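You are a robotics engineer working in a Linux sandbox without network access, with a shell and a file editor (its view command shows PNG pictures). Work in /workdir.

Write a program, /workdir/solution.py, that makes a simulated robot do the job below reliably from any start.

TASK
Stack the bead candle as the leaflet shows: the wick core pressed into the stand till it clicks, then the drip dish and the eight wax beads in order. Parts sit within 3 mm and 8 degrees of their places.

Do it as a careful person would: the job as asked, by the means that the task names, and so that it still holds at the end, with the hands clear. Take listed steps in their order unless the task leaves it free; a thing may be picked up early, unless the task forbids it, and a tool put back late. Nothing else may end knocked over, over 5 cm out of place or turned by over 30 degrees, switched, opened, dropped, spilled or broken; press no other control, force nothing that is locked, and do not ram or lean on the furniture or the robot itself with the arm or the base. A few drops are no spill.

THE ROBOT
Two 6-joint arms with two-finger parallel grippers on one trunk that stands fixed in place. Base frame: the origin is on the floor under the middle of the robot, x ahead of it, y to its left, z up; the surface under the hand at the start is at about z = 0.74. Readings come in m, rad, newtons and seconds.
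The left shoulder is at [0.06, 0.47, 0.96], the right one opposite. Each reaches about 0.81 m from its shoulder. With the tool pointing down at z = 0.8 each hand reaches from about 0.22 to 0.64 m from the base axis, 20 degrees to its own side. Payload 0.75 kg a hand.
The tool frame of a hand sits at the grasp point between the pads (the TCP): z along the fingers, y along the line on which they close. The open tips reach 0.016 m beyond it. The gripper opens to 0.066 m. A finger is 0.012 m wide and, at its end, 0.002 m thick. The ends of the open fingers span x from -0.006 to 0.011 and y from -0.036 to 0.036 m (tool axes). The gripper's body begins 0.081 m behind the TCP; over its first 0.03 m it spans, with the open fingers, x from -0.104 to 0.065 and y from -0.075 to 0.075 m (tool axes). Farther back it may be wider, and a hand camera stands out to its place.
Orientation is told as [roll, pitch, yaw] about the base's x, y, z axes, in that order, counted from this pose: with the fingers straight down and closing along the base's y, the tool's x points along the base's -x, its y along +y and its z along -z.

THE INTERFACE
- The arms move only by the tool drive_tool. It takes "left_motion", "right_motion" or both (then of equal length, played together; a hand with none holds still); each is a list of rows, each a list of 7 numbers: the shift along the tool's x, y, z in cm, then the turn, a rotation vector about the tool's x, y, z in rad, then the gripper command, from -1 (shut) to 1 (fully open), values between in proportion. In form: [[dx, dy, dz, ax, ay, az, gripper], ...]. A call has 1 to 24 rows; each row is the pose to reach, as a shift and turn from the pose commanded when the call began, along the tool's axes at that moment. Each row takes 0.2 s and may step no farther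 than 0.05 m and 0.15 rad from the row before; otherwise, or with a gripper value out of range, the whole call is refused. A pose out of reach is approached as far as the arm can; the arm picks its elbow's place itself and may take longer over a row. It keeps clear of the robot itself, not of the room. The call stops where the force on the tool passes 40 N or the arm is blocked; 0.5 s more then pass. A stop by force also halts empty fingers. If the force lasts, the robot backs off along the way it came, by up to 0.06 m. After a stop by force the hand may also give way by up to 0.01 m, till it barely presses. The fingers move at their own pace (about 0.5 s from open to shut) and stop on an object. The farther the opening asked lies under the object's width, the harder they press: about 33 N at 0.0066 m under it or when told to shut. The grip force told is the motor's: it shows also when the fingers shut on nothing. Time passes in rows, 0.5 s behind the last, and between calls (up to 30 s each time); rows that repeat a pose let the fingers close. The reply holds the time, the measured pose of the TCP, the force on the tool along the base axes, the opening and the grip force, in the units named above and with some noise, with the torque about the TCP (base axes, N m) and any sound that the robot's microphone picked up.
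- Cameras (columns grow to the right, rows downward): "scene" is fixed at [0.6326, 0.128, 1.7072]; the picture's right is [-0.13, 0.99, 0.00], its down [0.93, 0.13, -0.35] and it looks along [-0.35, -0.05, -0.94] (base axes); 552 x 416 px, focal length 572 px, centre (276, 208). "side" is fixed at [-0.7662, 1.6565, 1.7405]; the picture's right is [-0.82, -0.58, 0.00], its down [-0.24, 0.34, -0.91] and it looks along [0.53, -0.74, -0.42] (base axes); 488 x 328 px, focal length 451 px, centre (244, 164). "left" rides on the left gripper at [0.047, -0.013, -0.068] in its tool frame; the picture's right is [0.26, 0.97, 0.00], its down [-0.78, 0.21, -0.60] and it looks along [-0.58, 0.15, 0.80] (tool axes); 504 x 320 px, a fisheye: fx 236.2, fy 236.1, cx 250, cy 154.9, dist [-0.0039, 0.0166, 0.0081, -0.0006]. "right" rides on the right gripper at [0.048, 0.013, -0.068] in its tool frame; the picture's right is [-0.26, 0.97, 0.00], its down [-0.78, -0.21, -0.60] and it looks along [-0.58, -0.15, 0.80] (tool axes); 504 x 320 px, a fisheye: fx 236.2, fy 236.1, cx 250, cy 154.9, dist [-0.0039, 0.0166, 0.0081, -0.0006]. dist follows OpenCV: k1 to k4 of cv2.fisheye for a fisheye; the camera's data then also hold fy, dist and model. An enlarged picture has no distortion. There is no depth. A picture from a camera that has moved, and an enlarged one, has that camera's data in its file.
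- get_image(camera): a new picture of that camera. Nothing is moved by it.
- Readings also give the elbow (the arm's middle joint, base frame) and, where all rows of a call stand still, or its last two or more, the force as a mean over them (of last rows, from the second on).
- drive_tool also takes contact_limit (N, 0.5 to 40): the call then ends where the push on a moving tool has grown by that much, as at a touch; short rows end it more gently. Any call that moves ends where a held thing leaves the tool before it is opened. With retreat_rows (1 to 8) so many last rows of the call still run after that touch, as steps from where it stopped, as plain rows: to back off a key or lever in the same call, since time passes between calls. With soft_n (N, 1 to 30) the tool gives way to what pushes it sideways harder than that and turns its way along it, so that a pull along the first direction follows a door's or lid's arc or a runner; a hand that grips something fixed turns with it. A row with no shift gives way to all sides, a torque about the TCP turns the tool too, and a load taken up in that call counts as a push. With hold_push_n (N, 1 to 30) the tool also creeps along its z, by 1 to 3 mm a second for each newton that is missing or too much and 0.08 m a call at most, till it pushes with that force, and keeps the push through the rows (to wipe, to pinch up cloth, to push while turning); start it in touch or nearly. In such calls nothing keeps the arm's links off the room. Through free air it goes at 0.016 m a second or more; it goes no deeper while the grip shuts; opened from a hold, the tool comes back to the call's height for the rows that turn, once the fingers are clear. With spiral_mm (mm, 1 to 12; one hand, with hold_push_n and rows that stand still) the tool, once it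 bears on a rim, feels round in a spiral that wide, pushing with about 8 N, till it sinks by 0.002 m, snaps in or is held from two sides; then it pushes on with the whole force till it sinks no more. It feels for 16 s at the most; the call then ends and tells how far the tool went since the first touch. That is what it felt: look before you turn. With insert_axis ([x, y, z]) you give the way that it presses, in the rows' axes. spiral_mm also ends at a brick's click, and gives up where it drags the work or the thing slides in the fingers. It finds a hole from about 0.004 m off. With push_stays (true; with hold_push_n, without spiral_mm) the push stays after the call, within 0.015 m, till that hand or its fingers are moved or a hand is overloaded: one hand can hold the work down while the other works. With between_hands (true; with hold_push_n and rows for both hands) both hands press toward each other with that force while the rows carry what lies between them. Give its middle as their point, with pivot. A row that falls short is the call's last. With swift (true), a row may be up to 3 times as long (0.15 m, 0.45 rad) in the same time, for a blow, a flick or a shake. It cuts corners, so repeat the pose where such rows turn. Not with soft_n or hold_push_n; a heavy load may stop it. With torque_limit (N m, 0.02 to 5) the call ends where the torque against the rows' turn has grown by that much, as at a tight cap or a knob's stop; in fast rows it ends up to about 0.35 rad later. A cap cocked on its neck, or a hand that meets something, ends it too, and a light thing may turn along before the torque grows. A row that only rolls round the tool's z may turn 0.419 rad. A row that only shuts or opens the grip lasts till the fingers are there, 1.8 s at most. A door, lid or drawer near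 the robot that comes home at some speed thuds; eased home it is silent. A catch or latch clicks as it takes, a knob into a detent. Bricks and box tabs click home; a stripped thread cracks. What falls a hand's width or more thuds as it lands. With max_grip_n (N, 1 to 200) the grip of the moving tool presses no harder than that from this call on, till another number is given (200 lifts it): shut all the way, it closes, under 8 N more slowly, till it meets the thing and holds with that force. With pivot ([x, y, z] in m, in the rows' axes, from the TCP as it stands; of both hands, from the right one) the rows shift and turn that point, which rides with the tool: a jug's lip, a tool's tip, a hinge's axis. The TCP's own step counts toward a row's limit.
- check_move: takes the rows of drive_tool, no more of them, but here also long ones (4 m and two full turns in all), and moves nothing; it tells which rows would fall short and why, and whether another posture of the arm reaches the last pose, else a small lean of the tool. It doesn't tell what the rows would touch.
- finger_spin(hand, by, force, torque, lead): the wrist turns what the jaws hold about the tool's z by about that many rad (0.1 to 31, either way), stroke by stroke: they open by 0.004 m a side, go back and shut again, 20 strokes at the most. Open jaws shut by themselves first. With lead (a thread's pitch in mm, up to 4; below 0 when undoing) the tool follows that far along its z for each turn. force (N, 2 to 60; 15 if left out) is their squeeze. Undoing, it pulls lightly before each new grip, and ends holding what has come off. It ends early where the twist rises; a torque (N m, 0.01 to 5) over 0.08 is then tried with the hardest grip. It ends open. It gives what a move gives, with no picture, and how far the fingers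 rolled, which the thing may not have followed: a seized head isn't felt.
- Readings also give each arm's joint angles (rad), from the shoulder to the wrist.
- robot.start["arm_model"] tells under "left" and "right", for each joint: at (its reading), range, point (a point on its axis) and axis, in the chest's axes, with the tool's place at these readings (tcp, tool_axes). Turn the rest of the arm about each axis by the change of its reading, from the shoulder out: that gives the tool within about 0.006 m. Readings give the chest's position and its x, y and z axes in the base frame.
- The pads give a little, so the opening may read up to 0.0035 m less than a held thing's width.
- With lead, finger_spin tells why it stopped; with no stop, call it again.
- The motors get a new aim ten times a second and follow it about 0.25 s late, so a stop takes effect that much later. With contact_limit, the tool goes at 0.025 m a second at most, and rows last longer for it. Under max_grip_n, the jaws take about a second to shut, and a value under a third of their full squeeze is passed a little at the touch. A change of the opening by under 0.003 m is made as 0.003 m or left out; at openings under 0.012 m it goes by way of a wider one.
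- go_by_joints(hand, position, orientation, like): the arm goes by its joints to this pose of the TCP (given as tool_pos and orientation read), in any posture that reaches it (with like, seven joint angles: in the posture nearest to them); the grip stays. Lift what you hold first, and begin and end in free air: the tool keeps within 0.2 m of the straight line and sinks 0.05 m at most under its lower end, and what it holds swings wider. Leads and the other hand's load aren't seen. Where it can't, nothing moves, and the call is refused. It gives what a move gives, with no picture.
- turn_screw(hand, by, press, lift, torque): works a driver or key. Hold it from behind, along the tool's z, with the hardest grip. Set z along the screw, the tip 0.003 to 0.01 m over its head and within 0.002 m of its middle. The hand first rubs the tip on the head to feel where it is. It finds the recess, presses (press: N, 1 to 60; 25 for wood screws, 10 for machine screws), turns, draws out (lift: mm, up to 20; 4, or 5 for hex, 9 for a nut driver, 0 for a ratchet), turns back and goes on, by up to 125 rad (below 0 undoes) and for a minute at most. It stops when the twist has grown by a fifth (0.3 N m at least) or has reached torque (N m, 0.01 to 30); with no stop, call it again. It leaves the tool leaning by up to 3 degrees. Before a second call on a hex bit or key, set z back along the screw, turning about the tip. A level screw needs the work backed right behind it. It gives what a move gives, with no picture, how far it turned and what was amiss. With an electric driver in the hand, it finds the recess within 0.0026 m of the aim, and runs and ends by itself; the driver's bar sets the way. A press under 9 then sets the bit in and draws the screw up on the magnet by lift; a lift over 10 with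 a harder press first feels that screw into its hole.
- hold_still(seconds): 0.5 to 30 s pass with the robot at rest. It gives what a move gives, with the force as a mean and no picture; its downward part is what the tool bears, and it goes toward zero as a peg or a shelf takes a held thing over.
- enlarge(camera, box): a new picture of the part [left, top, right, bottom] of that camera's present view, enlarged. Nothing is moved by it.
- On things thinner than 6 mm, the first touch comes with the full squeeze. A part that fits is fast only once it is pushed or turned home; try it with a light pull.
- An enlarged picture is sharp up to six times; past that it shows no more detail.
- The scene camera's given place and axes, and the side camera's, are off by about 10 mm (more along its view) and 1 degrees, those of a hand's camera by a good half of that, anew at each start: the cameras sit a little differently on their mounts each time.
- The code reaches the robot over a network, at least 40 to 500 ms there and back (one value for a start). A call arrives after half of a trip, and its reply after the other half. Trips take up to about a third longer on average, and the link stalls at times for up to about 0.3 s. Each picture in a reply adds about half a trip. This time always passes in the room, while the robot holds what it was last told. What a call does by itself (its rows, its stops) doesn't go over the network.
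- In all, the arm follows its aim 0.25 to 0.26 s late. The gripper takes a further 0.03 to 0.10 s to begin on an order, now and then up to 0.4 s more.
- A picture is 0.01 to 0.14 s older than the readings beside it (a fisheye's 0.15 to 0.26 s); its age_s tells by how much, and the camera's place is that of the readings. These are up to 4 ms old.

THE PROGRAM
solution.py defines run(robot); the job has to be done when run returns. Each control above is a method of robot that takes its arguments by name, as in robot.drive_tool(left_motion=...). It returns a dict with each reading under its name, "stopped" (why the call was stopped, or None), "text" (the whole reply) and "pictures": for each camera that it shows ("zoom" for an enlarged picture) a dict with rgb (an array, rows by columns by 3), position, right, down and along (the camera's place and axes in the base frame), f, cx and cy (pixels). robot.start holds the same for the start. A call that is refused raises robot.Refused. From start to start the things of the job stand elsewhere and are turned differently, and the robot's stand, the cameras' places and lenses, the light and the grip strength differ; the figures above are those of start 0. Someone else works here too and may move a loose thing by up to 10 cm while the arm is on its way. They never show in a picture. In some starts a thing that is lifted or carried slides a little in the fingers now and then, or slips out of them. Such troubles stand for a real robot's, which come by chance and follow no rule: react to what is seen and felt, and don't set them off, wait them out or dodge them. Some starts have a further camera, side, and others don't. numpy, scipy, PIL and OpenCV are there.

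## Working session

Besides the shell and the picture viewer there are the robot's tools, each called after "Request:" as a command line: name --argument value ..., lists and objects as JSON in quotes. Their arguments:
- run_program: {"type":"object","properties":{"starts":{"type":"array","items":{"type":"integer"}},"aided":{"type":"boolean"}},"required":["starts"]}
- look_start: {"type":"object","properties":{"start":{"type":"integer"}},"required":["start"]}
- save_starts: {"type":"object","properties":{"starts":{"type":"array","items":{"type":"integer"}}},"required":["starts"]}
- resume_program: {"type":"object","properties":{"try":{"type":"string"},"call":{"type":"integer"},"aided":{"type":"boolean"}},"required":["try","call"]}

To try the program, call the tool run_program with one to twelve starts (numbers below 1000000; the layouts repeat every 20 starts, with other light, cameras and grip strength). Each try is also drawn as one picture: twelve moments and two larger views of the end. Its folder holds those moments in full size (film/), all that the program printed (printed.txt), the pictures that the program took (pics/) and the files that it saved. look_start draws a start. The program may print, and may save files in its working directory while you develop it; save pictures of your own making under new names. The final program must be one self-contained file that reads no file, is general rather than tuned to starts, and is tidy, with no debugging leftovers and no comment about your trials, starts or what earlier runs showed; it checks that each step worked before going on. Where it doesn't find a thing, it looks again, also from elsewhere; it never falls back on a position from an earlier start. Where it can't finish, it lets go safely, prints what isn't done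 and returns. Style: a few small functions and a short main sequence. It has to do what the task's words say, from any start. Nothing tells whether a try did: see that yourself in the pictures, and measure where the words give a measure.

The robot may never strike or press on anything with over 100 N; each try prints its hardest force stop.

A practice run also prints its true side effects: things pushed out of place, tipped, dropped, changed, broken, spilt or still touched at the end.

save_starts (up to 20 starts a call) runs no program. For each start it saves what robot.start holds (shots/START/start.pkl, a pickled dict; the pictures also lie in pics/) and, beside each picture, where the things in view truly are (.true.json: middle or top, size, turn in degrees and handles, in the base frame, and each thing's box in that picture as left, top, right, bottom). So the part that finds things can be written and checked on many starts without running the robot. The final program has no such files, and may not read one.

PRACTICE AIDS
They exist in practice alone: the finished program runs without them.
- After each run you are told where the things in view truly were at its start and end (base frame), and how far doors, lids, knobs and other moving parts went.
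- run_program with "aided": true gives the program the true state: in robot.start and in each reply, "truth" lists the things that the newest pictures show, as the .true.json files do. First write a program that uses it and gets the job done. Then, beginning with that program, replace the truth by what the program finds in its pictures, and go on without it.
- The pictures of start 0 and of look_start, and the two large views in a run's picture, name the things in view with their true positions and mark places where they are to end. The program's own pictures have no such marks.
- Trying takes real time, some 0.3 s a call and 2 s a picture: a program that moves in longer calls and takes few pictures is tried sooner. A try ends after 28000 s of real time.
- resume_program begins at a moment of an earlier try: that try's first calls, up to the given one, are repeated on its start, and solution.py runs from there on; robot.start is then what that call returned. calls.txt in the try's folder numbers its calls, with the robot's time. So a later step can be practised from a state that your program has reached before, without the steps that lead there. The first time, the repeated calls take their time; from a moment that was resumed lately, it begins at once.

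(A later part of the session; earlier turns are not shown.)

Request:
run_program --starts '[2000,2001,2002,2003,2004,2005,2006,2007,2008,2009]'

```text
start 2000: the program ran to its end; ended at 755 s after 723 calls; force stops 0; side effects: none; picture: runs/031_start2000/film.png
truly, at the start (base frame, m): iron candle stand middle [0.401, 0.089, 0.757], turned -95.0 degrees; drip dish middle [0.356, -0.075, 0.754], turned 70.0 degrees; fluted wax bead middle [0.411, 0.268, 0.757], turned -165.0 degrees; flat wax bead middle [0.393, 0.428, 0.754], turned -132.0 degrees; round wax bead middle [0.366, -0.228, 0.76], turned -77.0 degrees; six-sided wax bead middle [0.299, 0.415, 0.756], turned 7.0 degrees; drum wax bead middle [0.441, -0.133, 0.756], turned 143.0 degrees; flower wax bead middle [0.312, 0.228, 0.754], turned -28.0 degrees; cone wax bead middle [0.46, -0.013, 0.756], turned 10.0 degrees; small wax bead middle [0.34, 0.317, 0.755], turned 44.0 degrees; wick core middle [0.454, -0.209, 0.825], turned 89.0 degrees; core board middle [0.411, -0.132, 0.755], turned -91.0 degrees; bead board middle [0.379, 0.333, 0.744], turned -85.0 degrees; bead candle leaflet middle [0.646, 0.089, 0.873], turned -87.0 degrees
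truly, at the end (base frame, m): iron candle stand middle [0.401, 0.089, 0.757], turned -95.0 degrees; drip dish middle [0.401, 0.089, 0.779], turned 73.0 degrees; fluted wax bead middle [0.401, 0.089, 0.785], turned 173.0 degrees; flat wax bead middle [0.401, 0.089, 0.798], turned -177.0 degrees; round wax bead middle [0.401, 0.089, 0.814], turned -63.0 degrees; six-sided wax bead middle [0.401, 0.09, 0.832], turned -28.0 degrees; drum wax bead middle [0.401, 0.089, 0.846], turned 160.0 degrees; flower wax bead middle [0.401, 0.09, 0.858], turned -39.0 degrees; cone wax bead middle [0.401, 0.089, 0.872], turned -10.0 degrees; small wax bead middle [0.4, 0.089, 0.887], turned 20.0 degrees; wick core middle [0.401, 0.089, 0.832], turned 111.0 degrees; bead board middle [0.379, 0.333, 0.744], turned -85.0 degrees; teal t-shirt middle [0.573, 0.634, 0.79], its own corners (two of the hem, then the upper outer ends) [[0.673, 0.591, 0.746], [0.64, 0.609, 0.745], [0.67, 0.674, 0.775], [0.67, 0.659, 0.748]], the middle of its top edge [0.515, 0.656, 0.822], 12% lying open

start 2001: the program ran to its end; ended at 970 s after 774 calls; force stops 0; side effects: none; picture: runs/031_start2001/film.png
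truly, at the start (base frame, m): iron candle stand middle [0.495, 0.105, 0.757], turned 82.0 degrees; drip dish middle [0.428, -0.056, 0.754], turned 92.0 degrees; fluted wax bead middle [0.365, 0.196, 0.756], turned -4.0 degrees; flat wax bead middle [0.471, 0.41, 0.754], turned -69.0 degrees; round wax bead middle [0.522, -0.257, 0.755], turned 166.0 degrees; six-sided wax bead middle [0.395, 0.385, 0.756], turned 161.0 degrees; drum wax bead middle [0.364, -0.157, 0.756], turned -1.0 degrees; flower wax bead middle [0.483, 0.278, 0.754], turned 141.0 degrees; cone wax bead middle [0.351, -0.012, 0.755], turned -38.0 degrees; small wax bead middle [0.41, 0.319, 0.755], turned 34.0 degrees; wick core middle [0.485, -0.206, 0.825], turned 93.0 degrees; core board middle [0.436, -0.133, 0.755], turned -87.0 degrees; bead board middle [0.461, 0.303, 0.744], turned -91.0 degrees
truly, at the end (base frame, m): iron candle stand middle [0.495, 0.105, 0.757], turned 82.0 degrees; drip dish middle [0.496, 0.105, 0.779], turned 108.0 degrees; fluted wax bead middle [0.495, 0.105, 0.785], turned -62.0 degrees; flat wax bead middle [0.495, 0.105, 0.798], turned -103.0 degrees; round wax bead middle [0.495, 0.105, 0.814], turned 143.0 degrees; six-sided wax bead middle [0.495, 0.104, 0.832], turned 170.0 degrees; drum wax bead middle [0.495, 0.105, 0.846], turned 27.0 degrees; flower wax bead middle [0.495, 0.104, 0.858], turned 123.0 degrees; cone wax bead middle [0.495, 0.105, 0.872], turned -2.0 degrees; small wax bead middle [0.495, 0.105, 0.887], turned 18.0 degrees; wick core middle [0.495, 0.105, 0.832], turned 114.0 degrees; bead board middle [0.461, 0.303, 0.744], turned -91.0 degrees

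start 2002: the program ran to its end; ended at 767 s after 738 calls; force stops 0; side effects: none; picture: runs/031_start2002/film.png
truly, at the start (base frame, m): iron candle stand middle [0.461, 0.034, 0.757], turned -5.0 degrees; drip dish middle [0.361, -0.094, 0.754], turned 179.0 degrees; fluted wax bead middle [0.495, 0.199, 0.757], turned -112.0 degrees; flat wax bead middle [0.461, 0.378, 0.754], turned 173.0 degrees; round wax bead middle [0.398, -0.299, 0.76], turned 89.0 degrees; six-sided wax bead middle [0.371, 0.344, 0.756], turned 20.0 degrees; drum wax bead middle [0.473, -0.193, 0.756], turned -134.0 degrees; flower wax bead middle [0.384, 0.238, 0.754], turned -28.0 degrees; cone wax bead middle [0.491, -0.122, 0.758], turned 89.0 degrees; small wax bead middle [0.415, 0.134, 0.752], turned -104.0 degrees; wick core middle [0.487, -0.269, 0.825], turned 89.0 degrees; bead board middle [0.452, 0.261, 0.744], turned -82.0 degrees; core board middle [0.443, -0.193, 0.755], turned -91.0 degrees; bead candle leaflet middle [0.673, 0.089, 0.873], turned -89.0 degrees
truly, at the end (base frame, m): iron candle stand middle [0.461, 0.035, 0.757], turned -5.0 degrees; drip dish middle [0.461, 0.035, 0.779], turned -177.0 degrees; fluted wax bead middle [0.461, 0.035, 0.785], turned -127.0 degrees; flat wax bead middle [0.461, 0.034, 0.798], turned 137.0 degrees; round wax bead middle [0.461, 0.034, 0.814], turned 123.0 degrees; six-sided wax bead middle [0.461, 0.035, 0.832], turned -14.0 degrees; drum wax bead middle [0.461, 0.034, 0.846], turned -112.0 degrees; flower wax bead middle [0.461, 0.034, 0.858], turned -39.0 degrees; cone wax bead middle [0.461, 0.034, 0.872], turned 104.0 degrees; small wax bead middle [0.461, 0.035, 0.887], turned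 -95.0 degrees; wick core middle [0.461, 0.035, 0.832], turned 99.0 degrees; bead board middle [0.452, 0.261, 0.744], turned -82.0 degrees; core board middle [0.443, -0.193, 0.755], turned -90.0 degrees; teal t-shirt middle [0.623, 0.584, 0.79], its own corners (two of the hem, then the upper outer ends) [[0.723, 0.541, 0.746], [0.69, 0.559, 0.745], [0.72, 0.624, 0.775], [0.72, 0.609, 0.748]], the middle of its top edge [0.565, 0.606, 0.822], 12% lying open
Trouble: the left hand lost sight of the small

start 2003: the program ran to its end; ended at 959 s after 725 calls; force stops 0; side effects: none; picture: runs/031_start2003/film.png
truly, at the start (base frame, m): iron candle stand middle [0.488, 0.084, 0.757], turned -165.0 degrees; drip dish middle [0.372, -0.122, 0.754], turned 72.0 degrees; fluted wax bead middle [0.49, 0.229, 0.757], turned 90.0 degrees; flat wax bead middle [0.511, 0.343, 0.754], turned 176.0 degrees; round wax bead middle [0.367, -0.248, 0.755], turned -77.0 degrees; six-sided wax bead middle [0.361, 0.411, 0.756], turned -90.0 degrees; drum wax bead middle [0.349, -0.01, 0.756], turned -9.0 degrees; flower wax bead middle [0.372, 0.275, 0.754], turned 112.0 degrees; cone wax bead middle [0.456, -0.093, 0.758], turned -94.0 degrees; small wax bead middle [0.373, 0.204, 0.755], turned -25.0 degrees; wick core middle [0.466, -0.198, 0.825], turned 88.0 degrees; core board middle [0.423, -0.122, 0.755], turned -92.0 degrees; bead board middle [0.445, 0.305, 0.744], turned -90.0 degrees; bead candle leaflet middle [0.688, 0.084, 0.873], turned -91.0 degrees
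truly, at the end (base frame, m): iron candle stand middle [0.488, 0.084, 0.757], turned -165.0 degrees; drip dish middle [0.488, 0.084, 0.779], turned 92.0 degrees; fluted wax bead middle [0.488, 0.084, 0.785], turned 77.0 degrees; flat wax bead middle [0.488, 0.084, 0.798], turned 153.0 degrees; round wax bead middle [0.488, 0.084, 0.814], turned 69.0 degrees; six-sided wax bead middle [0.488, 0.084, 0.832], turned -131.0 degrees; drum wax bead middle [0.488, 0.084, 0.846], turned 8.0 degrees; flower wax bead middle [0.488, 0.084, 0.858], turned 102.0 degrees; cone wax bead middle [0.488, 0.084, 0.872], turned -82.0 degrees; small wax bead middle [0.488, 0.084, 0.887], turned -26.0 degrees; wick core middle [0.488, 0.084, 0.832], turned 103.0 degrees; bead board middle [0.445, 0.305, 0.744], turned -90.0 degrees

start 2004: the program ran to its end; ended at 895 s after 728 calls; force stops 0; side effects: none; picture: runs/031_start2004/film.png
truly, at the start (base frame, m): iron candle stand middle [0.349, 0.123, 0.757], turned -84.0 degrees; drip dish middle [0.326, -0.076, 0.754], turned -31.0 degrees; fluted wax bead middle [0.444, 0.25, 0.757], turned 39.0 degrees; flat wax bead middle [0.332, 0.246, 0.754], turned 178.0 degrees; round wax bead middle [0.297, -0.2, 0.755], turned -123.0 degrees; six-sided wax bead middle [0.36, 0.373, 0.756], turned -99.0 degrees; drum wax bead middle [0.463, -0.007, 0.756], turned 124.0 degrees; flower wax bead middle [0.4, 0.456, 0.754], turned -143.0 degrees; cone wax bead middle [0.309, 0.023, 0.758], turned 162.0 degrees; small wax bead middle [0.37, 0.311, 0.755], turned -64.0 degrees; wick core middle [0.44, -0.16, 0.825], turned 90.0 degrees; core board middle [0.395, -0.085, 0.755], turned -90.0 degrees;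 bead board middle [0.395, 0.355, 0.744], turned -90.0 degrees; bead candle leaflet middle [0.637, 0.163, 0.873], turned -83.0 degrees
truly, at the end (base frame, m): iron candle stand middle [0.348, 0.123, 0.757], turned -84.0 degrees; drip dish middle [0.348, 0.123, 0.779], turned -21.0 degrees; fluted wax bead middle [0.349, 0.123, 0.785], turned 28.0 degrees; flat wax bead middle [0.348, 0.124, 0.798], turned 173.0 degrees; round wax bead middle [0.348, 0.123, 0.814], turned 102.0 degrees; six-sided wax bead middle [0.349, 0.124, 0.832], turned -135.0 degrees; drum wax bead middle [0.348, 0.124, 0.846], turned 141.0 degrees; flower wax bead middle [0.349, 0.123, 0.858], turned 174.0 degrees; cone wax bead middle [0.348, 0.123, 0.872], turned 157.0 degrees; small wax bead middle [0.349, 0.123, 0.887], turned -79.0 degrees; wick core middle [0.348, 0.123, 0.832], turned 113.0 degrees; bead board middle [0.395, 0.355, 0.744], turned -90.0 degrees; teal t-shirt middle [0.573, 0.684, 0.79], its own corners (two of the hem, then the upper outer ends) [[0.673, 0.641, 0.746], [0.64, 0.659, 0.745], [0.67, 0.724, 0.775], [0.67, 0.709, 0.748]], the middle of its top edge [0.515, 0.706, 0.822], 12% lying open
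Trouble: the right hand lost sight of the drum

start 2005: the program ran to its end; ended at 810 s after 792 calls; force stops 0; side effects: none; picture: runs/031_start2005/film.png
truly, at the start (base frame, m): iron candle stand middle [0.416, 0.174, 0.757], turned -149.0 degrees; drip dish middle [0.357, -0.009, 0.754], turned -44.0 degrees; fluted wax bead middle [0.45, 0.319, 0.757], turned 85.0 degrees; flat wax bead middle [0.417, 0.522, 0.752], turned 34.0 degrees; round wax bead middle [0.32, -0.189, 0.751], turned 172.0 degrees; six-sided wax bead middle [0.335, 0.526, 0.754], turned -68.0 degrees; drum wax bead middle [0.443, -0.04, 0.756], turned 90.0 degrees; flower wax bead middle [0.34, 0.394, 0.754], turned -154.0 degrees; cone wax bead middle [0.437, 0.053, 0.758], turned -97.0 degrees; small wax bead middle [0.453, 0.372, 0.755], turned 177.0 degrees; wick core middle [0.44, -0.11, 0.825], turned 90.0 degrees; bead candle leaflet middle [0.642, 0.144, 0.873], turned -94.0 degrees; core board middle [0.395, -0.035, 0.755], turned -90.0 degrees; bead board middle [0.412, 0.399, 0.744], turned -95.0 degrees
truly, at the end (base frame, m): iron candle stand middle [0.416, 0.174, 0.757], turned -149.0 degrees; drip dish middle [0.416, 0.174, 0.779], turned -54.0 degrees; fluted wax bead middle [0.416, 0.174, 0.785], turned 105.0 degrees; flat wax bead middle [0.416, 0.174, 0.798], turned -83.0 degrees; round wax bead middle [0.416, 0.174, 0.814], turned -161.0 degrees; six-sided wax bead middle [0.416, 0.175, 0.832], turned 165.0 degrees; drum wax bead middle [0.416, 0.175, 0.846], turned 105.0 degrees; flower wax bead middle [0.416, 0.174, 0.858], turned -179.0 degrees; cone wax bead middle [0.416, 0.174, 0.872], turned -137.0 degrees; small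 wax bead middle [0.416, 0.174, 0.887], turned 151.0 degrees; wick core middle [0.416, 0.174, 0.832], turned 105.0 degrees; bead board middle [0.412, 0.399, 0.744], turned -95.0 degrees
Trouble: the left hand lost sight of the dish
Trouble: the flower is not where it was

start 2006: the program ran to its end; ended at 992 s after 724 calls; force stops 0; side effects: none; picture: runs/031_start2006/film.png
truly, at the start (base frame, m): iron candle stand middle [0.479, 0.052, 0.757], turned -78.0 degrees; drip dish middle [0.479, -0.159, 0.754], turned 90.0 degrees; fluted wax bead middle [0.555, 0.231, 0.757], turned 96.0 degrees; flat wax bead middle [0.558, 0.376, 0.752], turned 106.0 degrees; round wax bead middle [0.431, -0.302, 0.76], turned -171.0 degrees; six-sided wax bead middle [0.423, 0.268, 0.756], turned 176.0 degrees; drum wax bead middle [0.396, -0.078, 0.756], turned 95.0 degrees; flower wax bead middle [0.4, 0.185, 0.752], turned -3.0 degrees; cone wax bead middle [0.47, -0.077, 0.758], turned 18.0 degrees; small wax bead middle [0.462, 0.161, 0.755], turned -178.0 degrees; wick core middle [0.503, -0.259, 0.825], turned 95.0 degrees; core board middle [0.452, -0.187, 0.755], turned -85.0 degrees; bead board middle [0.495, 0.255, 0.744], turned -90.0 degrees
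truly, at the end (base frame, m): iron candle stand middle [0.479, 0.052, 0.757], turned -78.0 degrees; drip dish middle [0.479, 0.051, 0.779], turned 104.0 degrees; fluted wax bead middle [0.479, 0.052, 0.785], turned 76.0 degrees; flat wax bead middle [0.479, 0.052, 0.798], turned -34.0 degrees; round wax bead middle [0.479, 0.051, 0.814], turned -141.0 degrees; six-sided wax bead middle [0.479, 0.052, 0.832], turned 163.0 degrees; drum wax bead middle [0.479, 0.052, 0.846], turned 95.0 degrees; flower wax bead middle [0.479, 0.052, 0.858], turned -46.0 degrees; cone wax bead middle [0.479, 0.052, 0.872], turned 25.0 degrees; small wax bead middle [0.479, 0.052, 0.887], turned 178.0 degrees; wick core middle [0.479, 0.052, 0.832], turned 124.0 degrees; bead board middle [0.49, 0.255, 0.744], turned -88.0 degrees; core board middle [0.452, -0.187, 0.755], turned -85.0 degrees

start 2007: the program ran to its end; ended at 819 s after 777 calls; force stops 0; side effects: none; picture: runs/031_start2007/film.png
truly, at the start (base frame, m): iron candle stand middle [0.482, 0.093, 0.757], turned -16.0 degrees; drip dish middle [0.376, -0.032, 0.754], turned 26.0 degrees; fluted wax bead middle [0.47, 0.227, 0.757], turned 88.0 degrees; flat wax bead middle [0.432, 0.422, 0.753], turned 25.0 degrees; round wax bead middle [0.367, -0.164, 0.76], turned 43.0 degrees; six-sided wax bead middle [0.387, 0.351, 0.756], turned 88.0 degrees; drum wax bead middle [0.44, -0.109, 0.756], turned -168.0 degrees; flower wax bead middle [0.351, 0.264, 0.754], turned -33.0 degrees; cone wax bead middle [0.449, -0.046, 0.758], turned 100.0 degrees; small wax bead middle [0.444, 0.288, 0.755], turned -141.0 degrees; wick core middle [0.471, -0.191, 0.825], turned 100.0 degrees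; core board middle [0.414, -0.125, 0.755], turned -80.0 degrees; bead board middle [0.427, 0.304, 0.744], turned -92.0 degrees; bead candle leaflet middle [0.69, 0.1, 0.873], turned -98.0 degrees
truly, at the end (base frame, m): iron candle stand middle [0.482, 0.094, 0.757], turned -16.0 degrees; drip dish middle [0.482, 0.093, 0.779], turned 42.0 degrees; fluted wax bead middle [0.482, 0.093, 0.785], turned 73.0 degrees; flat wax bead middle [0.482, 0.093, 0.798], turned 8.0 degrees; round wax bead middle [0.481, 0.093, 0.814], turned 48.0 degrees; six-sided wax bead middle [0.482, 0.093, 0.832], turned 106.0 degrees; drum wax bead middle [0.482, 0.094, 0.846], turned -162.0 degrees; flower wax bead middle [0.482, 0.094, 0.858], turned -36.0 degrees; cone wax bead middle [0.482, 0.094, 0.872], turned 95.0 degrees; small wax bead middle [0.482, 0.094, 0.887], turned -154.0 degrees; wick core middle [0.482, 0.094, 0.832], turned 121.0 degrees; bead board middle [0.427, 0.304, 0.744], turned -92.0 degrees
Trouble: stopped in row 6 (left hand): the held thing left the tool; the commanded pose is now the measured one
Trouble: the left hand lost sight of the six-sided

start 2008: the program ran to its end; ended at 788 s after 685 calls; force stops 0; side effects: none; picture: runs/031_start2008/film.png
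truly, at the start (base frame, m): iron candle stand middle [0.373, 0.016, 0.757], turned -84.0 degrees; drip dish middle [0.345, -0.101, 0.754], turned 98.0 degrees; fluted wax bead middle [0.444, 0.14, 0.757], turned -121.0 degrees; flat wax bead middle [0.415, 0.286, 0.754], turned -161.0 degrees; round wax bead middle [0.303, -0.248, 0.756], turned 104.0 degrees; six-sided wax bead middle [0.298, 0.329, 0.756], turned -129.0 degrees; drum wax bead middle [0.421, -0.124, 0.756], turned 149.0 degrees; flower wax bead middle [0.337, 0.261, 0.754], turned -87.0 degrees; cone wax bead middle [0.481, -0.062, 0.756], turned 95.0 degrees; small wax bead middle [0.367, 0.137, 0.755], turned 11.0 degrees; wick core middle [0.448, -0.258, 0.825], turned 92.0 degrees; core board middle [0.4, -0.185, 0.755], turned -88.0 degrees; bead board middle [0.367, 0.245, 0.744], turned -82.0 degrees; bead candle leaflet middle [0.639, 0.034, 0.873], turned -83.0 degrees
truly, at the end (base frame, m): iron candle stand middle [0.373, 0.016, 0.757], turned -84.0 degrees; drip dish middle [0.374, 0.016, 0.779], turned 103.0 degrees; fluted wax bead middle [0.373, 0.016, 0.785], turned -135.0 degrees; flat wax bead middle [0.373, 0.017, 0.798], turned 170.0 degrees; round wax bead middle [0.373, 0.016, 0.814], turned -21.0 degrees; six-sided wax bead middle [0.373, 0.016, 0.832], turned -149.0 degrees; drum wax bead middle [0.373, 0.016, 0.846], turned 163.0 degrees; flower wax bead middle [0.373, 0.016, 0.858], turned -105.0 degrees; cone wax bead middle [0.373, 0.016, 0.872], turned 80.0 degrees; small wax bead middle [0.373, 0.016, 0.887], turned 3.0 degrees; wick core middle [0.373, 0.016, 0.832], turned 123.0 degrees; bead board middle [0.367, 0.245, 0.744], turned -82.0 degrees; teal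 t-shirt middle [0.573, 0.584, 0.79], its own corners (two of the hem, then the upper outer ends) [[0.673, 0.541, 0.746], [0.64, 0.559, 0.745], [0.67, 0.624, 0.775], [0.67, 0.609, 0.748]], the middle of its top edge [0.515, 0.606, 0.822], 12% lying open; core board middle [0.4, -0.185, 0.755], turned -87.0 degrees; washing basket middle [0.57, 0.59, 0.782], turned -90.0 degrees

start 2009: the program ran to its end; ended at 779 s after 717 calls; force stops 0; side effects: none; picture: runs/031_start2009/film.png
truly, at the start (base frame, m): iron candle stand middle [0.484, 0.079, 0.757], turned 105.0 degrees; drip dish middle [0.356, -0.132, 0.754], turned -144.0 degrees; fluted wax bead middle [0.465, 0.194, 0.757], turned 176.0 degrees; flat wax bead middle [0.543, 0.192, 0.752], turned 1.0 degrees; round wax bead middle [0.421, -0.286, 0.751], turned -41.0 degrees; six-sided wax bead middle [0.372, 0.356, 0.756], turned -152.0 degrees; drum wax bead middle [0.539, -0.255, 0.747], turned 23.0 degrees; flower wax bead middle [0.4, 0.257, 0.754], turned 90.0 degrees; cone wax bead middle [0.483, -0.062, 0.758], turned -139.0 degrees; small wax bead middle [0.45, 0.285, 0.755], turned -96.0 degrees; wick core middle [0.464, -0.207, 0.825], turned 87.0 degrees; core board middle [0.422, -0.13, 0.755], turned -93.0 degrees; bead board middle [0.445, 0.305, 0.744], turned -90.0 degrees; bead candle leaflet middle [0.696, 0.092, 0.873], turned -86.0 degrees
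truly, at the end (base frame, m): iron candle stand middle [0.484, 0.079, 0.757], turned 105.0 degrees; drip dish middle [0.483, 0.079, 0.779], turned -140.0 degrees; fluted wax bead middle [0.483, 0.079, 0.785], turned 169.0 degrees; flat wax bead middle [0.483, 0.079, 0.798], turned -25.0 degrees; round wax bead middle [0.484, 0.079, 0.814], turned -16.0 degrees; six-sided wax bead middle [0.484, 0.079, 0.832], turned -136.0 degrees; drum wax bead middle [0.484, 0.079, 0.846], turned 49.0 degrees; flower wax bead middle [0.484, 0.079, 0.858], turned 79.0 degrees; cone wax bead middle [0.484, 0.079, 0.872], turned -133.0 degrees; small wax bead middle [0.483, 0.078, 0.887], turned -113.0 degrees; wick core middle [0.484, 0.079, 0.832], turned 100.0 degrees; bead board middle [0.445, 0.305, 0.744], turned -90.0 degrees
```

Request:
run_program --starts '[1010,2010,2011,2012,2013,2014,2015,2016,2017,2018,2019]'

```text
start 1010: the program ran to its end; ended at 919 s after 730 calls; force stops 0; side effects: none; picture: runs/032_start1010/film.png
truly, at the start (base frame, m): iron candle stand middle [0.346, 0.033, 0.757], turned -87.0 degrees; drip dish middle [0.355, -0.14, 0.754], turned 90.0 degrees; fluted wax bead middle [0.43, 0.208, 0.757], turned 13.0 degrees; flat wax bead middle [0.378, 0.372, 0.754], turned 26.0 degrees; round wax bead middle [0.347, -0.274, 0.76], turned 69.0 degrees; six-sided wax bead middle [0.299, 0.335, 0.756], turned 81.0 degrees; drum wax bead middle [0.456, -0.151, 0.756], turned 63.0 degrees; flower wax bead middle [0.33, 0.141, 0.754], turned -6.0 degrees; cone wax bead middle [0.332, -0.06, 0.755], turned -3.0 degrees; small wax bead middle [0.494, 0.135, 0.746], turned 5.0 degrees; wick core middle [0.44, -0.26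, 0.825], turned 90.0 degrees; core board middle [0.395, -0.185, 0.755], turned -90.0 degrees; bead board middle [0.359, 0.256, 0.744], turned -78.0 degrees; bead candle leaflet middle [0.639, 0.051, 0.873], turned -87.0 degrees
truly, at the end (base frame, m): iron candle stand middle [0.346, 0.033, 0.757], turned -87.0 degrees; drip dish middle [0.346, 0.033, 0.779], turned 104.0 degrees; fluted wax bead middle [0.346, 0.033, 0.785], turned -10.0 degrees; flat wax bead middle [0.346, 0.032, 0.798], turned -28.0 degrees; round wax bead middle [0.346, 0.033, 0.814], turned 73.0 degrees; six-sided wax bead middle [0.346, 0.032, 0.832], turned 93.0 degrees; drum wax bead middle [0.346, 0.033, 0.846], turned 86.0 degrees; flower wax bead middle [0.346, 0.033, 0.858], turned -13.0 degrees; cone wax bead middle [0.346, 0.034, 0.872], turned -13.0 degrees; small wax bead middle [0.346, 0.033, 0.887], turned -13.0 degrees; wick core middle [0.346, 0.033, 0.832], turned 124.0 degrees; bead board middle [0.36, 0.259, 0.744], turned -79.0 degrees; teal t-shirt middle [0.573, 0.584, 0.79], its own corners (two of the hem, then the upper outer ends) [[0.672, 0.541, 0.746], [0.64, 0.56, 0.745], [0.67, 0.624, 0.775], [0.67, 0.609, 0.748]], the middle of its top edge [0.514, 0.606, 0.822], 12% lying open; core board middle [0.395, -0.184, 0.755], turned -89.0 degrees; washing basket middle [0.57, 0.59, 0.782], turned -90.0 degrees
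Trouble: stopped in row 5 (right hand): the held thing left the tool; the commanded pose is now the measured one

start 2010: the program ran to its end; ended at 911 s after 791 calls; force stops 0; side effects: none; picture: runs/032_start2010/film.png
truly, at the start (base frame, m): iron candle stand middle [0.346, 0.033, 0.757], turned -87.0 degrees; drip dish middle [0.355, -0.14, 0.754], turned 90.0 degrees; fluted wax bead middle [0.43, 0.208, 0.757], turned 13.0 degrees; flat wax bead middle [0.378, 0.372, 0.754], turned 26.0 degrees; round wax bead middle [0.347, -0.274, 0.76], turned 69.0 degrees; six-sided wax bead middle [0.299, 0.335, 0.756], turned 81.0 degrees; drum wax bead middle [0.456, -0.151, 0.756], turned 63.0 degrees; flower wax bead middle [0.33, 0.141, 0.754], turned -6.0 degrees; cone wax bead middle [0.332, -0.06, 0.755], turned -3.0 degrees; small wax bead middle [0.494, 0.135, 0.746], turned 5.0 degrees; wick core middle [0.44, -0.26, 0.825], turned 90.0 degrees; core board middle [0.395, -0.185, 0.755], turned -90.0 degrees; bead board middle [0.359, 0.255, 0.744], turned -78.0 degrees; bead candle leaflet middle [0.639, 0.051, 0.873], turned -87.0 degrees
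truly, at the end (base frame, m): iron candle stand middle [0.346, 0.033, 0.757], turned -87.0 degrees; drip dish middle [0.346, 0.033, 0.779], turned 105.0 degrees; fluted wax bead middle [0.346, 0.033, 0.785], turned -9.0 degrees; flat wax bead middle [0.346, 0.033, 0.798], turned -16.0 degrees; round wax bead middle [0.346, 0.033, 0.814], turned 93.0 degrees; six-sided wax bead middle [0.346, 0.033, 0.832], turned 93.0 degrees; drum wax bead middle [0.346, 0.033, 0.846], turned 85.0 degrees; flower wax bead middle [0.346, 0.033, 0.858], turned -13.0 degrees; cone wax bead middle [0.347, 0.033, 0.872], turned -37.0 degrees; small wax bead middle [0.346, 0.033, 0.887], turned -15.0 degrees; wick core middle [0.346, 0.033, 0.832], turned 124.0 degrees; bead board middle [0.359, 0.255, 0.744], turned -78.0 degrees; teal t-shirt middle [0.573, 0.584, 0.79], its own corners (two of the hem, then the upper outer ends) [[0.673, 0.541, 0.746], [0.64, 0.559, 0.745], [0.67, 0.624, 0.775], [0.67, 0.609, 0.748]], the middle of its top edge [0.515, 0.606, 0.822], 12% lying open; core board middle [0.395, -0.185, 0.755], turned -90.0 degrees; washing basket middle [0.57, 0.59, 0.782], turned -90.0 degrees
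Trouble: stopped in row 5 (left hand): the held thing left the tool; the commanded pose is now the measured one

start 2011: the program ran to its end; ended at 799 s after 759 calls; force stops 0; side effects: none; picture: runs/032_start2011/film.png
truly, at the start (base frame, m): iron candle stand middle [0.336, 0.102, 0.757], turned -87.0 degrees; drip dish middle [0.305, -0.09, 0.754], turned 90.0 degrees; fluted wax bead middle [0.388, 0.238, 0.757], turned 86.0 degrees; flat wax bead middle [0.315, 0.426, 0.754], turned -101.0 degrees; round wax bead middle [0.379, -0.267, 0.753], turned 16.0 degrees; six-sided wax bead middle [0.284, 0.357, 0.756], turned 94.0 degrees; drum wax bead middle [0.41, -0.135, 0.756], turned -171.0 degrees; flower wax bead middle [0.313, 0.221, 0.754], turned -49.0 degrees; cone wax bead middle [0.273, -0.024, 0.758], turned 169.0 degrees; small wax bead middle [0.41, 0.432, 0.753], turned 159.0 degrees; wick core middle [0.39, -0.21, 0.825], turned 90.0 degrees; core board middle [0.345, -0.135, 0.755], turned -90.0 degrees; bead candle leaflet middle [0.595, 0.129, 0.873], turned -88.0 degrees; bead board middle [0.349, 0.317, 0.744], turned -94.0 degrees
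truly, at the end (base frame, m): iron candle stand middle [0.336, 0.102, 0.757], turned -87.0 degrees; drip dish middle [0.336, 0.102, 0.779], turned 115.0 degrees; fluted wax bead middle [0.336, 0.102, 0.785], turned 68.0 degrees; flat wax bead middle [0.336, 0.102, 0.798], turned 173.0 degrees; round wax bead middle [0.337, 0.101, 0.814], turned 35.0 degrees; six-sided wax bead middle [0.337, 0.101, 0.832], turned 155.0 degrees; drum wax bead middle [0.337, 0.101, 0.846], turned -148.0 degrees; flower wax bead middle [0.337, 0.102, 0.858], turned -58.0 degrees; cone wax bead middle [0.337, 0.102, 0.872], turned 145.0 degrees; small wax bead middle [0.337, 0.102, 0.887], turned 37.0 degrees; wick core middle [0.336, 0.102, 0.832], turned 121.0 degrees; bead board middle [0.349, 0.317, 0.744], turned -94.0 degrees; teal t-shirt middle [0.523, 0.634, 0.79], its own corners (two of the hem, then the upper outer ends) [[0.623, 0.591, 0.746], [0.59, 0.609, 0.745], [0.62, 0.674, 0.775], [0.62, 0.659, 0.748]], the middle of its top edge [0.465, 0.656, 0.822], 12% lying open; folded teal t-shirt middle [0.579, -0.479, 0.769], turned -89.0 degrees; washing basket middle [0.52, 0.64, 0.782], turned -90.0 degrees; folded teal t-shirt middle [0.596, -0.474, 0.749], turned -91.0 degrees
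Trouble: stopped in row 6 (right hand): the held thing left the tool; the commanded pose is now the measured one

start 2012: the program ran to its end; ended at 929 s after 705 calls; force stops 0; side effects: none; picture: runs/032_start2012/film.png
truly, at the start (base frame, m): iron candle stand middle [0.339, 0.006, 0.757], turned -16.0 degrees; drip dish middle [0.313, -0.166, 0.754], turned 107.0 degrees; fluted wax bead middle [0.405, 0.135, 0.757], turned 10.0 degrees; flat wax bead middle [0.426, 0.284, 0.754], turned 91.0 degrees; round wax bead middle [0.375, -0.294, 0.76], turned 114.0 degrees; six-sided wax bead middle [0.335, 0.275, 0.756], turned 68.0 degrees; drum wax bead middle [0.435, -0.245, 0.756], turned 90.0 degrees; flower wax bead middle [0.307, 0.155, 0.754], turned -130.0 degrees; cone wax bead middle [0.407, -0.108, 0.754], turned -120.0 degrees; small wax bead middle [0.43, 0.21, 0.755], turned 91.0 degrees; wick core middle [0.431, -0.315, 0.825], turned 90.0 degrees; core board middle [0.387, -0.239, 0.755], turned -90.0 degrees; bead board middle [0.382, 0.207, 0.744], turned -89.0 degrees; bead candle leaflet middle [0.635, 0.053, 0.873], turned -85.0 degrees; folded teal t-shirt middle [0.629, -0.579, 0.769], turned -89.0 degrees; folded teal t-shirt middle [0.646, -0.574, 0.749], turned -91.0 degrees
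truly, at the end (base frame, m): iron candle stand middle [0.339, 0.005, 0.757], turned -16.0 degrees; drip dish middle [0.339, 0.005, 0.779], turned 114.0 degrees; fluted wax bead middle [0.339, 0.005, 0.785], turned -6.0 degrees; flat wax bead middle [0.339, 0.005, 0.798], turned 58.0 degrees; round wax bead middle [0.339, 0.005, 0.814], turned 144.0 degrees; six-sided wax bead middle [0.338, 0.005, 0.832], turned 90.0 degrees; drum wax bead middle [0.339, 0.005, 0.846], turned 116.0 degrees; flower wax bead middle [0.339, 0.006, 0.858], turned -135.0 degrees; cone wax bead middle [0.339, 0.005, 0.872], turned -137.0 degrees; small wax bead middle [0.339, 0.006, 0.887], turned 67.0 degrees; wick core middle [0.339, 0.005, 0.832], turned 133.0 degrees; core board middle [0.388, -0.239, 0.755], turned -90.0 degrees; teal t-shirt middle [0.573, 0.534, 0.79], its own corners (two of the hem, then the upper outer ends) [[0.673, 0.491, 0.746], [0.64, 0.509, 0.745], [0.67, 0.574, 0.775], [0.67, 0.559, 0.748]], the middle of its top edge [0.515, 0.556, 0.822], 12% lying open; bead board middle [0.382, 0.207, 0.744], turned -89.0 degrees; washing basket middle [0.57, 0.54, 0.782], turned -90.0 degrees

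start 2013: the program ran to its end; ended at 710 s after 680 calls; force stops 0; side effects: none; picture: runs/032_start2013/film.png
truly, at the start (base frame, m): iron candle stand middle [0.464, 0.066, 0.757], turned 84.0 degrees; drip dish middle [0.399, -0.148, 0.754], turned -145.0 degrees; fluted wax bead middle [0.481, 0.181, 0.755], turned 161.0 degrees; flat wax bead middle [0.511, 0.398, 0.754], turned 2.0 degrees; round wax bead middle [0.338, -0.279, 0.751], turned -70.0 degrees; six-sided wax bead middle [0.392, 0.33, 0.756], turned 100.0 degrees; drum wax bead middle [0.507, -0.095, 0.756], turned -35.0 degrees; flower wax bead middle [0.368, 0.247, 0.754], turned -73.0 degrees; cone wax bead middle [0.352, -0.017, 0.755], turned -18.0 degrees; small wax bead middle [0.412, 0.414, 0.755], turned 97.0 degrees; wick core middle [0.49, -0.21, 0.825], turned 90.0 degrees; core board middle [0.445, -0.135, 0.755], turned -90.0 degrees; bead board middle [0.445, 0.305, 0.744], turned -90.0 degrees; bead candle leaflet middle [0.688, 0.106, 0.873], turned -80.0 degrees
truly, at the end (base frame, m): iron candle stand middle [0.463, 0.066, 0.757], turned 84.0 degrees; drip dish middle [0.463, 0.066, 0.779], turned -134.0 degrees; fluted wax bead middle [0.463, 0.066, 0.785], turned -161.0 degrees; flat wax bead middle [0.463, 0.066, 0.798], turned -36.0 degrees; round wax bead middle [0.463, 0.066, 0.814], turned -90.0 degrees; six-sided wax bead middle [0.463, 0.066, 0.832], turned 42.0 degrees; drum wax bead middle [0.463, 0.065, 0.846], turned -22.0 degrees; flower wax bead middle [0.464, 0.066, 0.858], turned -86.0 degrees; cone wax bead middle [0.464, 0.066, 0.872], turned 2.0 degrees; small wax bead middle [0.463, 0.066, 0.887], turned 57.0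 degrees; wick core middle [0.463, 0.066, 0.832], turned 113.0 degrees; bead board middle [0.445, 0.305, 0.744], turned -90.0 degrees

start 2014: the program ran to its end; ended at 1047 s after 858 calls; force stops 0; side effects: none; picture: runs/032_start2014/film.png
truly, at the start (base frame, m): iron candle stand middle [0.391, 0.139, 0.757], turned -95.0 degrees; drip dish middle [0.444, 0.038, 0.753], turned 3.0 degrees; fluted wax bead middle [0.428, 0.25, 0.757], turned -155.0 degrees; flat wax bead middle [0.325, 0.27, 0.754], turned -46.0 degrees; round wax bead middle [0.344, -0.238, 0.751], turned -10.0 degrees; six-sided wax bead middle [0.306, 0.478, 0.753], turned 1.0 degrees; drum wax bead middle [0.439, -0.042, 0.756], turned 153.0 degrees; flower wax bead middle [0.303, 0.373, 0.753], turned 70.0 degrees; cone wax bead middle [0.371, 0.042, 0.755], turned 65.0 degrees; small wax bead middle [0.444, 0.353, 0.755], turned 89.0 degrees; wick core middle [0.44, -0.16, 0.825], turned 90.0 degrees; core board middle [0.395, -0.085, 0.755], turned -90.0 degrees; bead board middle [0.396, 0.352, 0.744], turned -91.0 degrees; bead candle leaflet middle [0.62, 0.08, 0.873], turned -94.0 degrees
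truly, at the end (base frame, m): iron candle stand middle [0.391, 0.139, 0.757], turned -95.0 degrees; drip dish middle [0.391, 0.139, 0.779], turned -79.0 degrees; fluted wax bead middle [0.391, 0.139, 0.785], turned -179.0 degrees; flat wax bead middle [0.391, 0.139, 0.798], turned -54.0 degrees; round wax bead middle [0.391, 0.14, 0.814], turned -43.0 degrees; six-sided wax bead middle [0.391, 0.139, 0.832], turned -137.0 degrees; drum wax bead middle [0.391, 0.139, 0.846], turned 163.0 degrees; flower wax bead middle [0.391, 0.139, 0.858], turned 29.0 degrees; cone wax bead middle [0.391, 0.139, 0.872], turned 46.0 degrees; small wax bead middle [0.391, 0.14, 0.887], turned 60.0 degrees; wick core middle [0.391, 0.139, 0.832], turned 106.0 degrees; bead board middle [0.396, 0.352, 0.744], turned -91.0 degrees; teal t-shirt middle [0.573, 0.684, 0.79], its own corners (two of the hem, then the upper outer ends) [[0.672, 0.641, 0.746], [0.64, 0.66, 0.745], [0.67, 0.724, 0.775], [0.67, 0.709, 0.748]], the middle of its top edge [0.514, 0.706, 0.822], 12% lying open
Trouble: the core has slid in the fingers
Trouble: the left hand lost sight of the fluted

start 2015: the program ran to its end; ended at 857 s after 720 calls; force stops 0; side effects: none; picture: runs/032_start2015/film.png
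truly, at the start (base frame, m): iron candle stand middle [0.488, 0.094, 0.757], turned -114.0 degrees; drip dish middle [0.351, -0.033, 0.754], turned -88.0 degrees; fluted wax bead middle [0.458, 0.405, 0.757], turned 109.0 degrees; flat wax bead middle [0.542, 0.414, 0.752], turned 102.0 degrees; round wax bead middle [0.394, -0.29, 0.751], turned -42.0 degrees; six-sided wax bead middle [0.361, 0.335, 0.756], turned -26.0 degrees; drum wax bead middle [0.443, -0.148, 0.756], turned -164.0 degrees; flower wax bead middle [0.369, 0.186, 0.753], turned -131.0 degrees; cone wax bead middle [0.487, -0.07, 0.758], turned 77.0 degrees; small wax bead middle [0.477, 0.326, 0.755], turned -115.0 degrees; wick core middle [0.477, -0.202, 0.825], turned 88.0 degrees; bead board middle [0.445, 0.305, 0.744], turned -90.0 degrees; core board middle [0.434, -0.125, 0.755], turned -92.0 degrees; bead candle leaflet middle [0.692, 0.124, 0.873], turned -87.0 degrees
truly, at the end (base frame, m): iron candle stand middle [0.488, 0.094, 0.757], turned -114.0 degrees; drip dish middle [0.487, 0.094, 0.779], turned -68.0 degrees; fluted wax bead middle [0.488, 0.094, 0.785], turned 71.0 degrees; flat wax bead middle [0.487, 0.095, 0.798], turned 62.0 degrees; round wax bead middle [0.488, 0.094, 0.814], turned -19.0 degrees; six-sided wax bead middle [0.488, 0.094, 0.832], turned -13.0 degrees; drum wax bead middle [0.488, 0.094, 0.846], turned -153.0 degrees; flower wax bead middle [0.488, 0.094, 0.858], turned -93.0 degrees; cone wax bead middle [0.488, 0.094, 0.872], turned 90.0 degrees; small wax bead middle [0.488, 0.094, 0.887], turned -141.0 degrees; wick core middle [0.488, 0.094, 0.832], turned 89.0 degrees; bead board middle [0.445, 0.305, 0.744], turned -90.0 degrees

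start 2016: the program ran to its end; ended at 1018 s after 700 calls; force stops 0; side effects: none; picture: runs/032_start2016/film.png
truly, at the start (base frame, m): iron candle stand middle [0.433, 0.089, 0.757], turned -88.0 degrees; drip dish middle [0.416, -0.027, 0.754], turned 27.0 degrees; fluted wax bead middle [0.515, 0.196, 0.757], turned 26.0 degrees; flat wax bead middle [0.5, 0.426, 0.752], turned 128.0 degrees; round wax bead middle [0.417, -0.287, 0.751], turned 22.0 degrees; six-sided wax bead middle [0.417, 0.389, 0.756], turned 88.0 degrees; drum wax bead middle [0.35, -0.12, 0.754], turned 100.0 degrees; flower wax bead middle [0.405, 0.196, 0.754], turned -66.0 degrees; cone wax bead middle [0.496, -0.028, 0.758], turned -109.0 degrees; small wax bead middle [0.505, 0.305, 0.755], turned 91.0 degrees; wick core middle [0.49, -0.21, 0.825], turned 90.0 degrees; core board middle [0.445, -0.135, 0.755], turned -90.0 degrees; bead board middle [0.457, 0.302, 0.744], turned -89.0 degrees
truly, at the end (base frame, m): iron candle stand middle [0.433, 0.089, 0.757], turned -88.0 degrees; drip dish middle [0.433, 0.088, 0.779], turned 12.0 degrees; fluted wax bead middle [0.433, 0.088, 0.785], turned 12.0 degrees; flat wax bead middle [0.433, 0.088, 0.798], turned 9.0 degrees; round wax bead middle [0.433, 0.088, 0.814], turned 55.0 degrees; six-sided wax bead middle [0.433, 0.089, 0.832], turned 45.0 degrees; drum wax bead middle [0.433, 0.089, 0.846], turned -13.0 degrees; flower wax bead middle [0.433, 0.089, 0.858], turned -73.0 degrees; cone wax bead middle [0.433, 0.089, 0.872], turned -98.0 degrees; small wax bead middle [0.433, 0.089, 0.887], turned 65.0 degrees; wick core middle [0.433, 0.089, 0.832], turned 121.0 degrees; bead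 board middle [0.458, 0.3, 0.744], turned -89.0 degrees

start 2017: the program ran to its end; ended at 975 s after 816 calls; force stops 0; side effects: none; picture: runs/032_start2017/film.png
truly, at the start (base frame, m): iron candle stand middle [0.422, 0.115, 0.757], turned 98.0 degrees; drip dish middle [0.307, -0.1, 0.754], turned 8.0 degrees; fluted wax bead middle [0.441, 0.241, 0.754], turned -172.0 degrees; flat wax bead middle [0.323, 0.254, 0.754], turned -112.0 degrees; round wax bead middle [0.38, -0.116, 0.76], turned -180.0 degrees; six-sided wax bead middle [0.294, 0.423, 0.755], turned -164.0 degrees; drum wax bead middle [0.44, -0.097, 0.756], turned 85.0 degrees; flower wax bead middle [0.368, 0.471, 0.754], turned 105.0 degrees; cone wax bead middle [0.446, -0.02, 0.758], turned 85.0 degrees; small wax bead middle [0.443, 0.406, 0.755], turned -38.0 degrees; wick core middle [0.431, -0.167, 0.825], turned 85.0 degrees; core board middle [0.392, -0.088, 0.755], turned -95.0 degrees; bead candle leaflet middle [0.617, 0.157, 0.873], turned -86.0 degrees; bead board middle [0.391, 0.363, 0.744], turned -86.0 degrees; folded teal t-shirt middle [0.629, -0.429, 0.769], turned -89.0 degrees; folded teal t-shirt middle [0.646, -0.424, 0.749], turned -91.0 degrees
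truly, at the end (base frame, m): iron candle stand middle [0.422, 0.115, 0.757], turned 98.0 degrees; drip dish middle [0.422, 0.115, 0.779], turned 31.0 degrees; fluted wax bead middle [0.421, 0.115, 0.785], turned -138.0 degrees; flat wax bead middle [0.422, 0.115, 0.798], turned -118.0 degrees; round wax bead middle [0.422, 0.115, 0.814], turned -168.0 degrees; six-sided wax bead middle [0.422, 0.115, 0.832], turned 164.0 degrees; drum wax bead middle [0.421, 0.115, 0.846], turned 100.0 degrees; flower wax bead middle [0.422, 0.115, 0.858], turned 58.0 degrees; cone wax bead middle [0.421, 0.115, 0.872], turned 100.0 degrees; small wax bead middle [0.422, 0.115, 0.887], turned -71.0 degrees; wick core middle [0.422, 0.115, 0.832], turned 101.0 degrees; bead board middle [0.391, 0.363, 0.744], turned -86.0 degrees; teal t-shirt middle [0.573, 0.684, 0.79], its own corners (two of the hem, then the upper outer ends) [[0.673, 0.641, 0.746], [0.64, 0.659, 0.745], [0.67, 0.724, 0.775], [0.67, 0.709, 0.748]], the middle of its top edge [0.515, 0.706, 0.822], 12% lying open
Trouble: stopped in row 4 (left hand): the held thing left the tool; the commanded pose is now the measured one

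start 2018: the program ran to its end; ended at 1045 s after 799 calls; force stops 0; side effects: none; picture: runs/032_start2018/film.png
truly, at the start (base frame, m): iron candle stand middle [0.445, 0.085, 0.757], turned -90.0 degrees; drip dish middle [0.495, -0.145, 0.754], turned -76.0 degrees; fluted wax bead middle [0.505, 0.22, 0.757], turned -166.0 degrees; flat wax bead middle [0.359, 0.19, 0.753], turned -120.0 degrees; round wax bead middle [0.351, -0.173, 0.756], turned -3.0 degrees; six-sided wax bead middle [0.403, 0.35, 0.756], turned 90.0 degrees; drum wax bead middle [0.403, -0.009, 0.754], turned 169.0 degrees; flower wax bead middle [0.501, 0.317, 0.754], turned 167.0 degrees; cone wax bead middle [0.498, -0.033, 0.758], turned -4.0 degrees; small wax bead middle [0.424, 0.185, 0.753], turned -178.0 degrees; wick core middle [0.496, -0.203, 0.825], turned 90.0 degrees; bead board middle [0.445, 0.305, 0.744], turned -90.0 degrees; core board middle [0.45, -0.128, 0.755], turned -90.0 degrees; bead candle leaflet middle [0.67, 0.05, 0.873], turned -86.0 degrees
truly, at the end (base frame, m): iron candle stand middle [0.445, 0.085, 0.757], turned -90.0 degrees; drip dish middle [0.446, 0.086, 0.779], turned -60.0 degrees; fluted wax bead middle [0.445, 0.086, 0.785], turned 174.0 degrees; flat wax bead middle [0.445, 0.085, 0.798], turned -54.0 degrees; round wax bead middle [0.446, 0.085, 0.814], turned -123.0 degrees; six-sided wax bead middle [0.446, 0.085, 0.832], turned 104.0 degrees; drum wax bead middle [0.446, 0.085, 0.846], turned 134.0 degrees; flower wax bead middle [0.446, 0.086, 0.858], turned 141.0 degrees; cone wax bead middle [0.445, 0.086, 0.872], turned 6.0 degrees; small wax bead middle [0.445, 0.085, 0.887], turned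 -141.0 degrees; wick core middle [0.445, 0.085, 0.832], turned 119.0 degrees; bead board middle [0.444, 0.306, 0.744], turned -90.0 degrees

start 2019: the program ran to its end; ended at 933 s after 742 calls; force stops 0; side effects: none; picture: runs/032_start2019/film.png
truly, at the start (base frame, m): iron candle stand middle [0.429, 0.028, 0.757], turned -101.0 degrees; drip dish middle [0.373, -0.155, 0.754], turned -154.0 degrees; fluted wax bead middle [0.491, 0.205, 0.757], turned -56.0 degrees; flat wax bead middle [0.497, 0.364, 0.754], turned -77.0 degrees; round wax bead middle [0.389, -0.269, 0.76], turned 175.0 degrees; six-sided wax bead middle [0.36, 0.282, 0.756], turned 94.0 degrees; drum wax bead middle [0.514, -0.168, 0.756], turned -88.0 degrees; flower wax bead middle [0.402, 0.141, 0.753], turned 26.0 degrees; cone wax bead middle [0.378, -0.079, 0.758], turned -98.0 degrees; small wax bead middle [0.362, 0.217, 0.755], turned 120.0 degrees; wick core middle [0.49, -0.26, 0.825], turned 90.0 degrees; bead board middle [0.443, 0.263, 0.744], turned -87.0 degrees; core board middle [0.445, -0.185, 0.755], turned -90.0 degrees; bead candle leaflet middle [0.667, 0.076, 0.873], turned -89.0 degrees
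truly, at the end (base frame, m): iron candle stand middle [0.429, 0.028, 0.757], turned -101.0 degrees; drip dish middle [0.428, 0.028, 0.779], turned -145.0 degrees; fluted wax bead middle [0.429, 0.028, 0.785], turned -77.0 degrees; flat wax bead middle [0.429, 0.027, 0.798], turned -120.0 degrees; round wax bead middle [0.428, 0.028, 0.814], turned -165.0 degrees; six-sided wax bead middle [0.429, 0.028, 0.832], turned 39.0 degrees; drum wax bead middle [0.428, 0.028, 0.846], turned -68.0 degrees; flower wax bead middle [0.428, 0.028, 0.858], turned 58.0 degrees; cone wax bead middle [0.429, 0.028, 0.872], turned -94.0 degrees; small wax bead middle [0.429, 0.028, 0.887], turned 84.0 degrees; wick core middle [0.429, 0.028, 0.832], turned 121.0 degrees; bead board middle [0.443, 0.264, 0.744], turned -87.0 degrees; core board middle [0.445, -0.185, 0.755], turned -90.0 degrees
Trouble: the fingers did not get round the small
```

```bash
cd /workdir && python3 - <<'E'
import glob,os
from PIL import Image, ImageDraw
num=lambda s:int(os.path.basename(s).split('_')[0])
def sheet(items,cols,size,out):
    W=Image.new('RGB',(cols*size,-(-len(items)//cols)*size))
    for i,(p,t) in enumerate(items):
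        im=Image.open(p).convert('RGB'); im.thumbnail((size,size)); ImageDraw.Draw(im).text((4,4),t,fill=(255,0,0)); W.paste(im,((i%cols)*size,(i//cols)*size))
    W.save(out)
ends=[];tr=[]
for d in sorted(glob.glob('runs/031_start*')+glob.glob('runs/032_start*')):
    P=[p for p in sorted(glob.glob(d+'/pics/*.png'),key=num) if num(p)>0]
    ends.append((P[-1],d[-4:]))
    k=0
    for l in open(d+'/calls.txt'):
        if 'enlarge' in l or 'get_image' in l: k+=1
        if 'hold_still' in l:
            tr+=[(P[j],d[-4:]+' '+os.path.basename(P[j])) for j in (k-2,k-1,k)]
sheet(ends,7,220,'/tmp/ends.png'); sheet(tr,6,270,'/tmp/tr.png')
E
cmp solution.py runs/032_start2019/solution.py && echo same
```

```text
same
```

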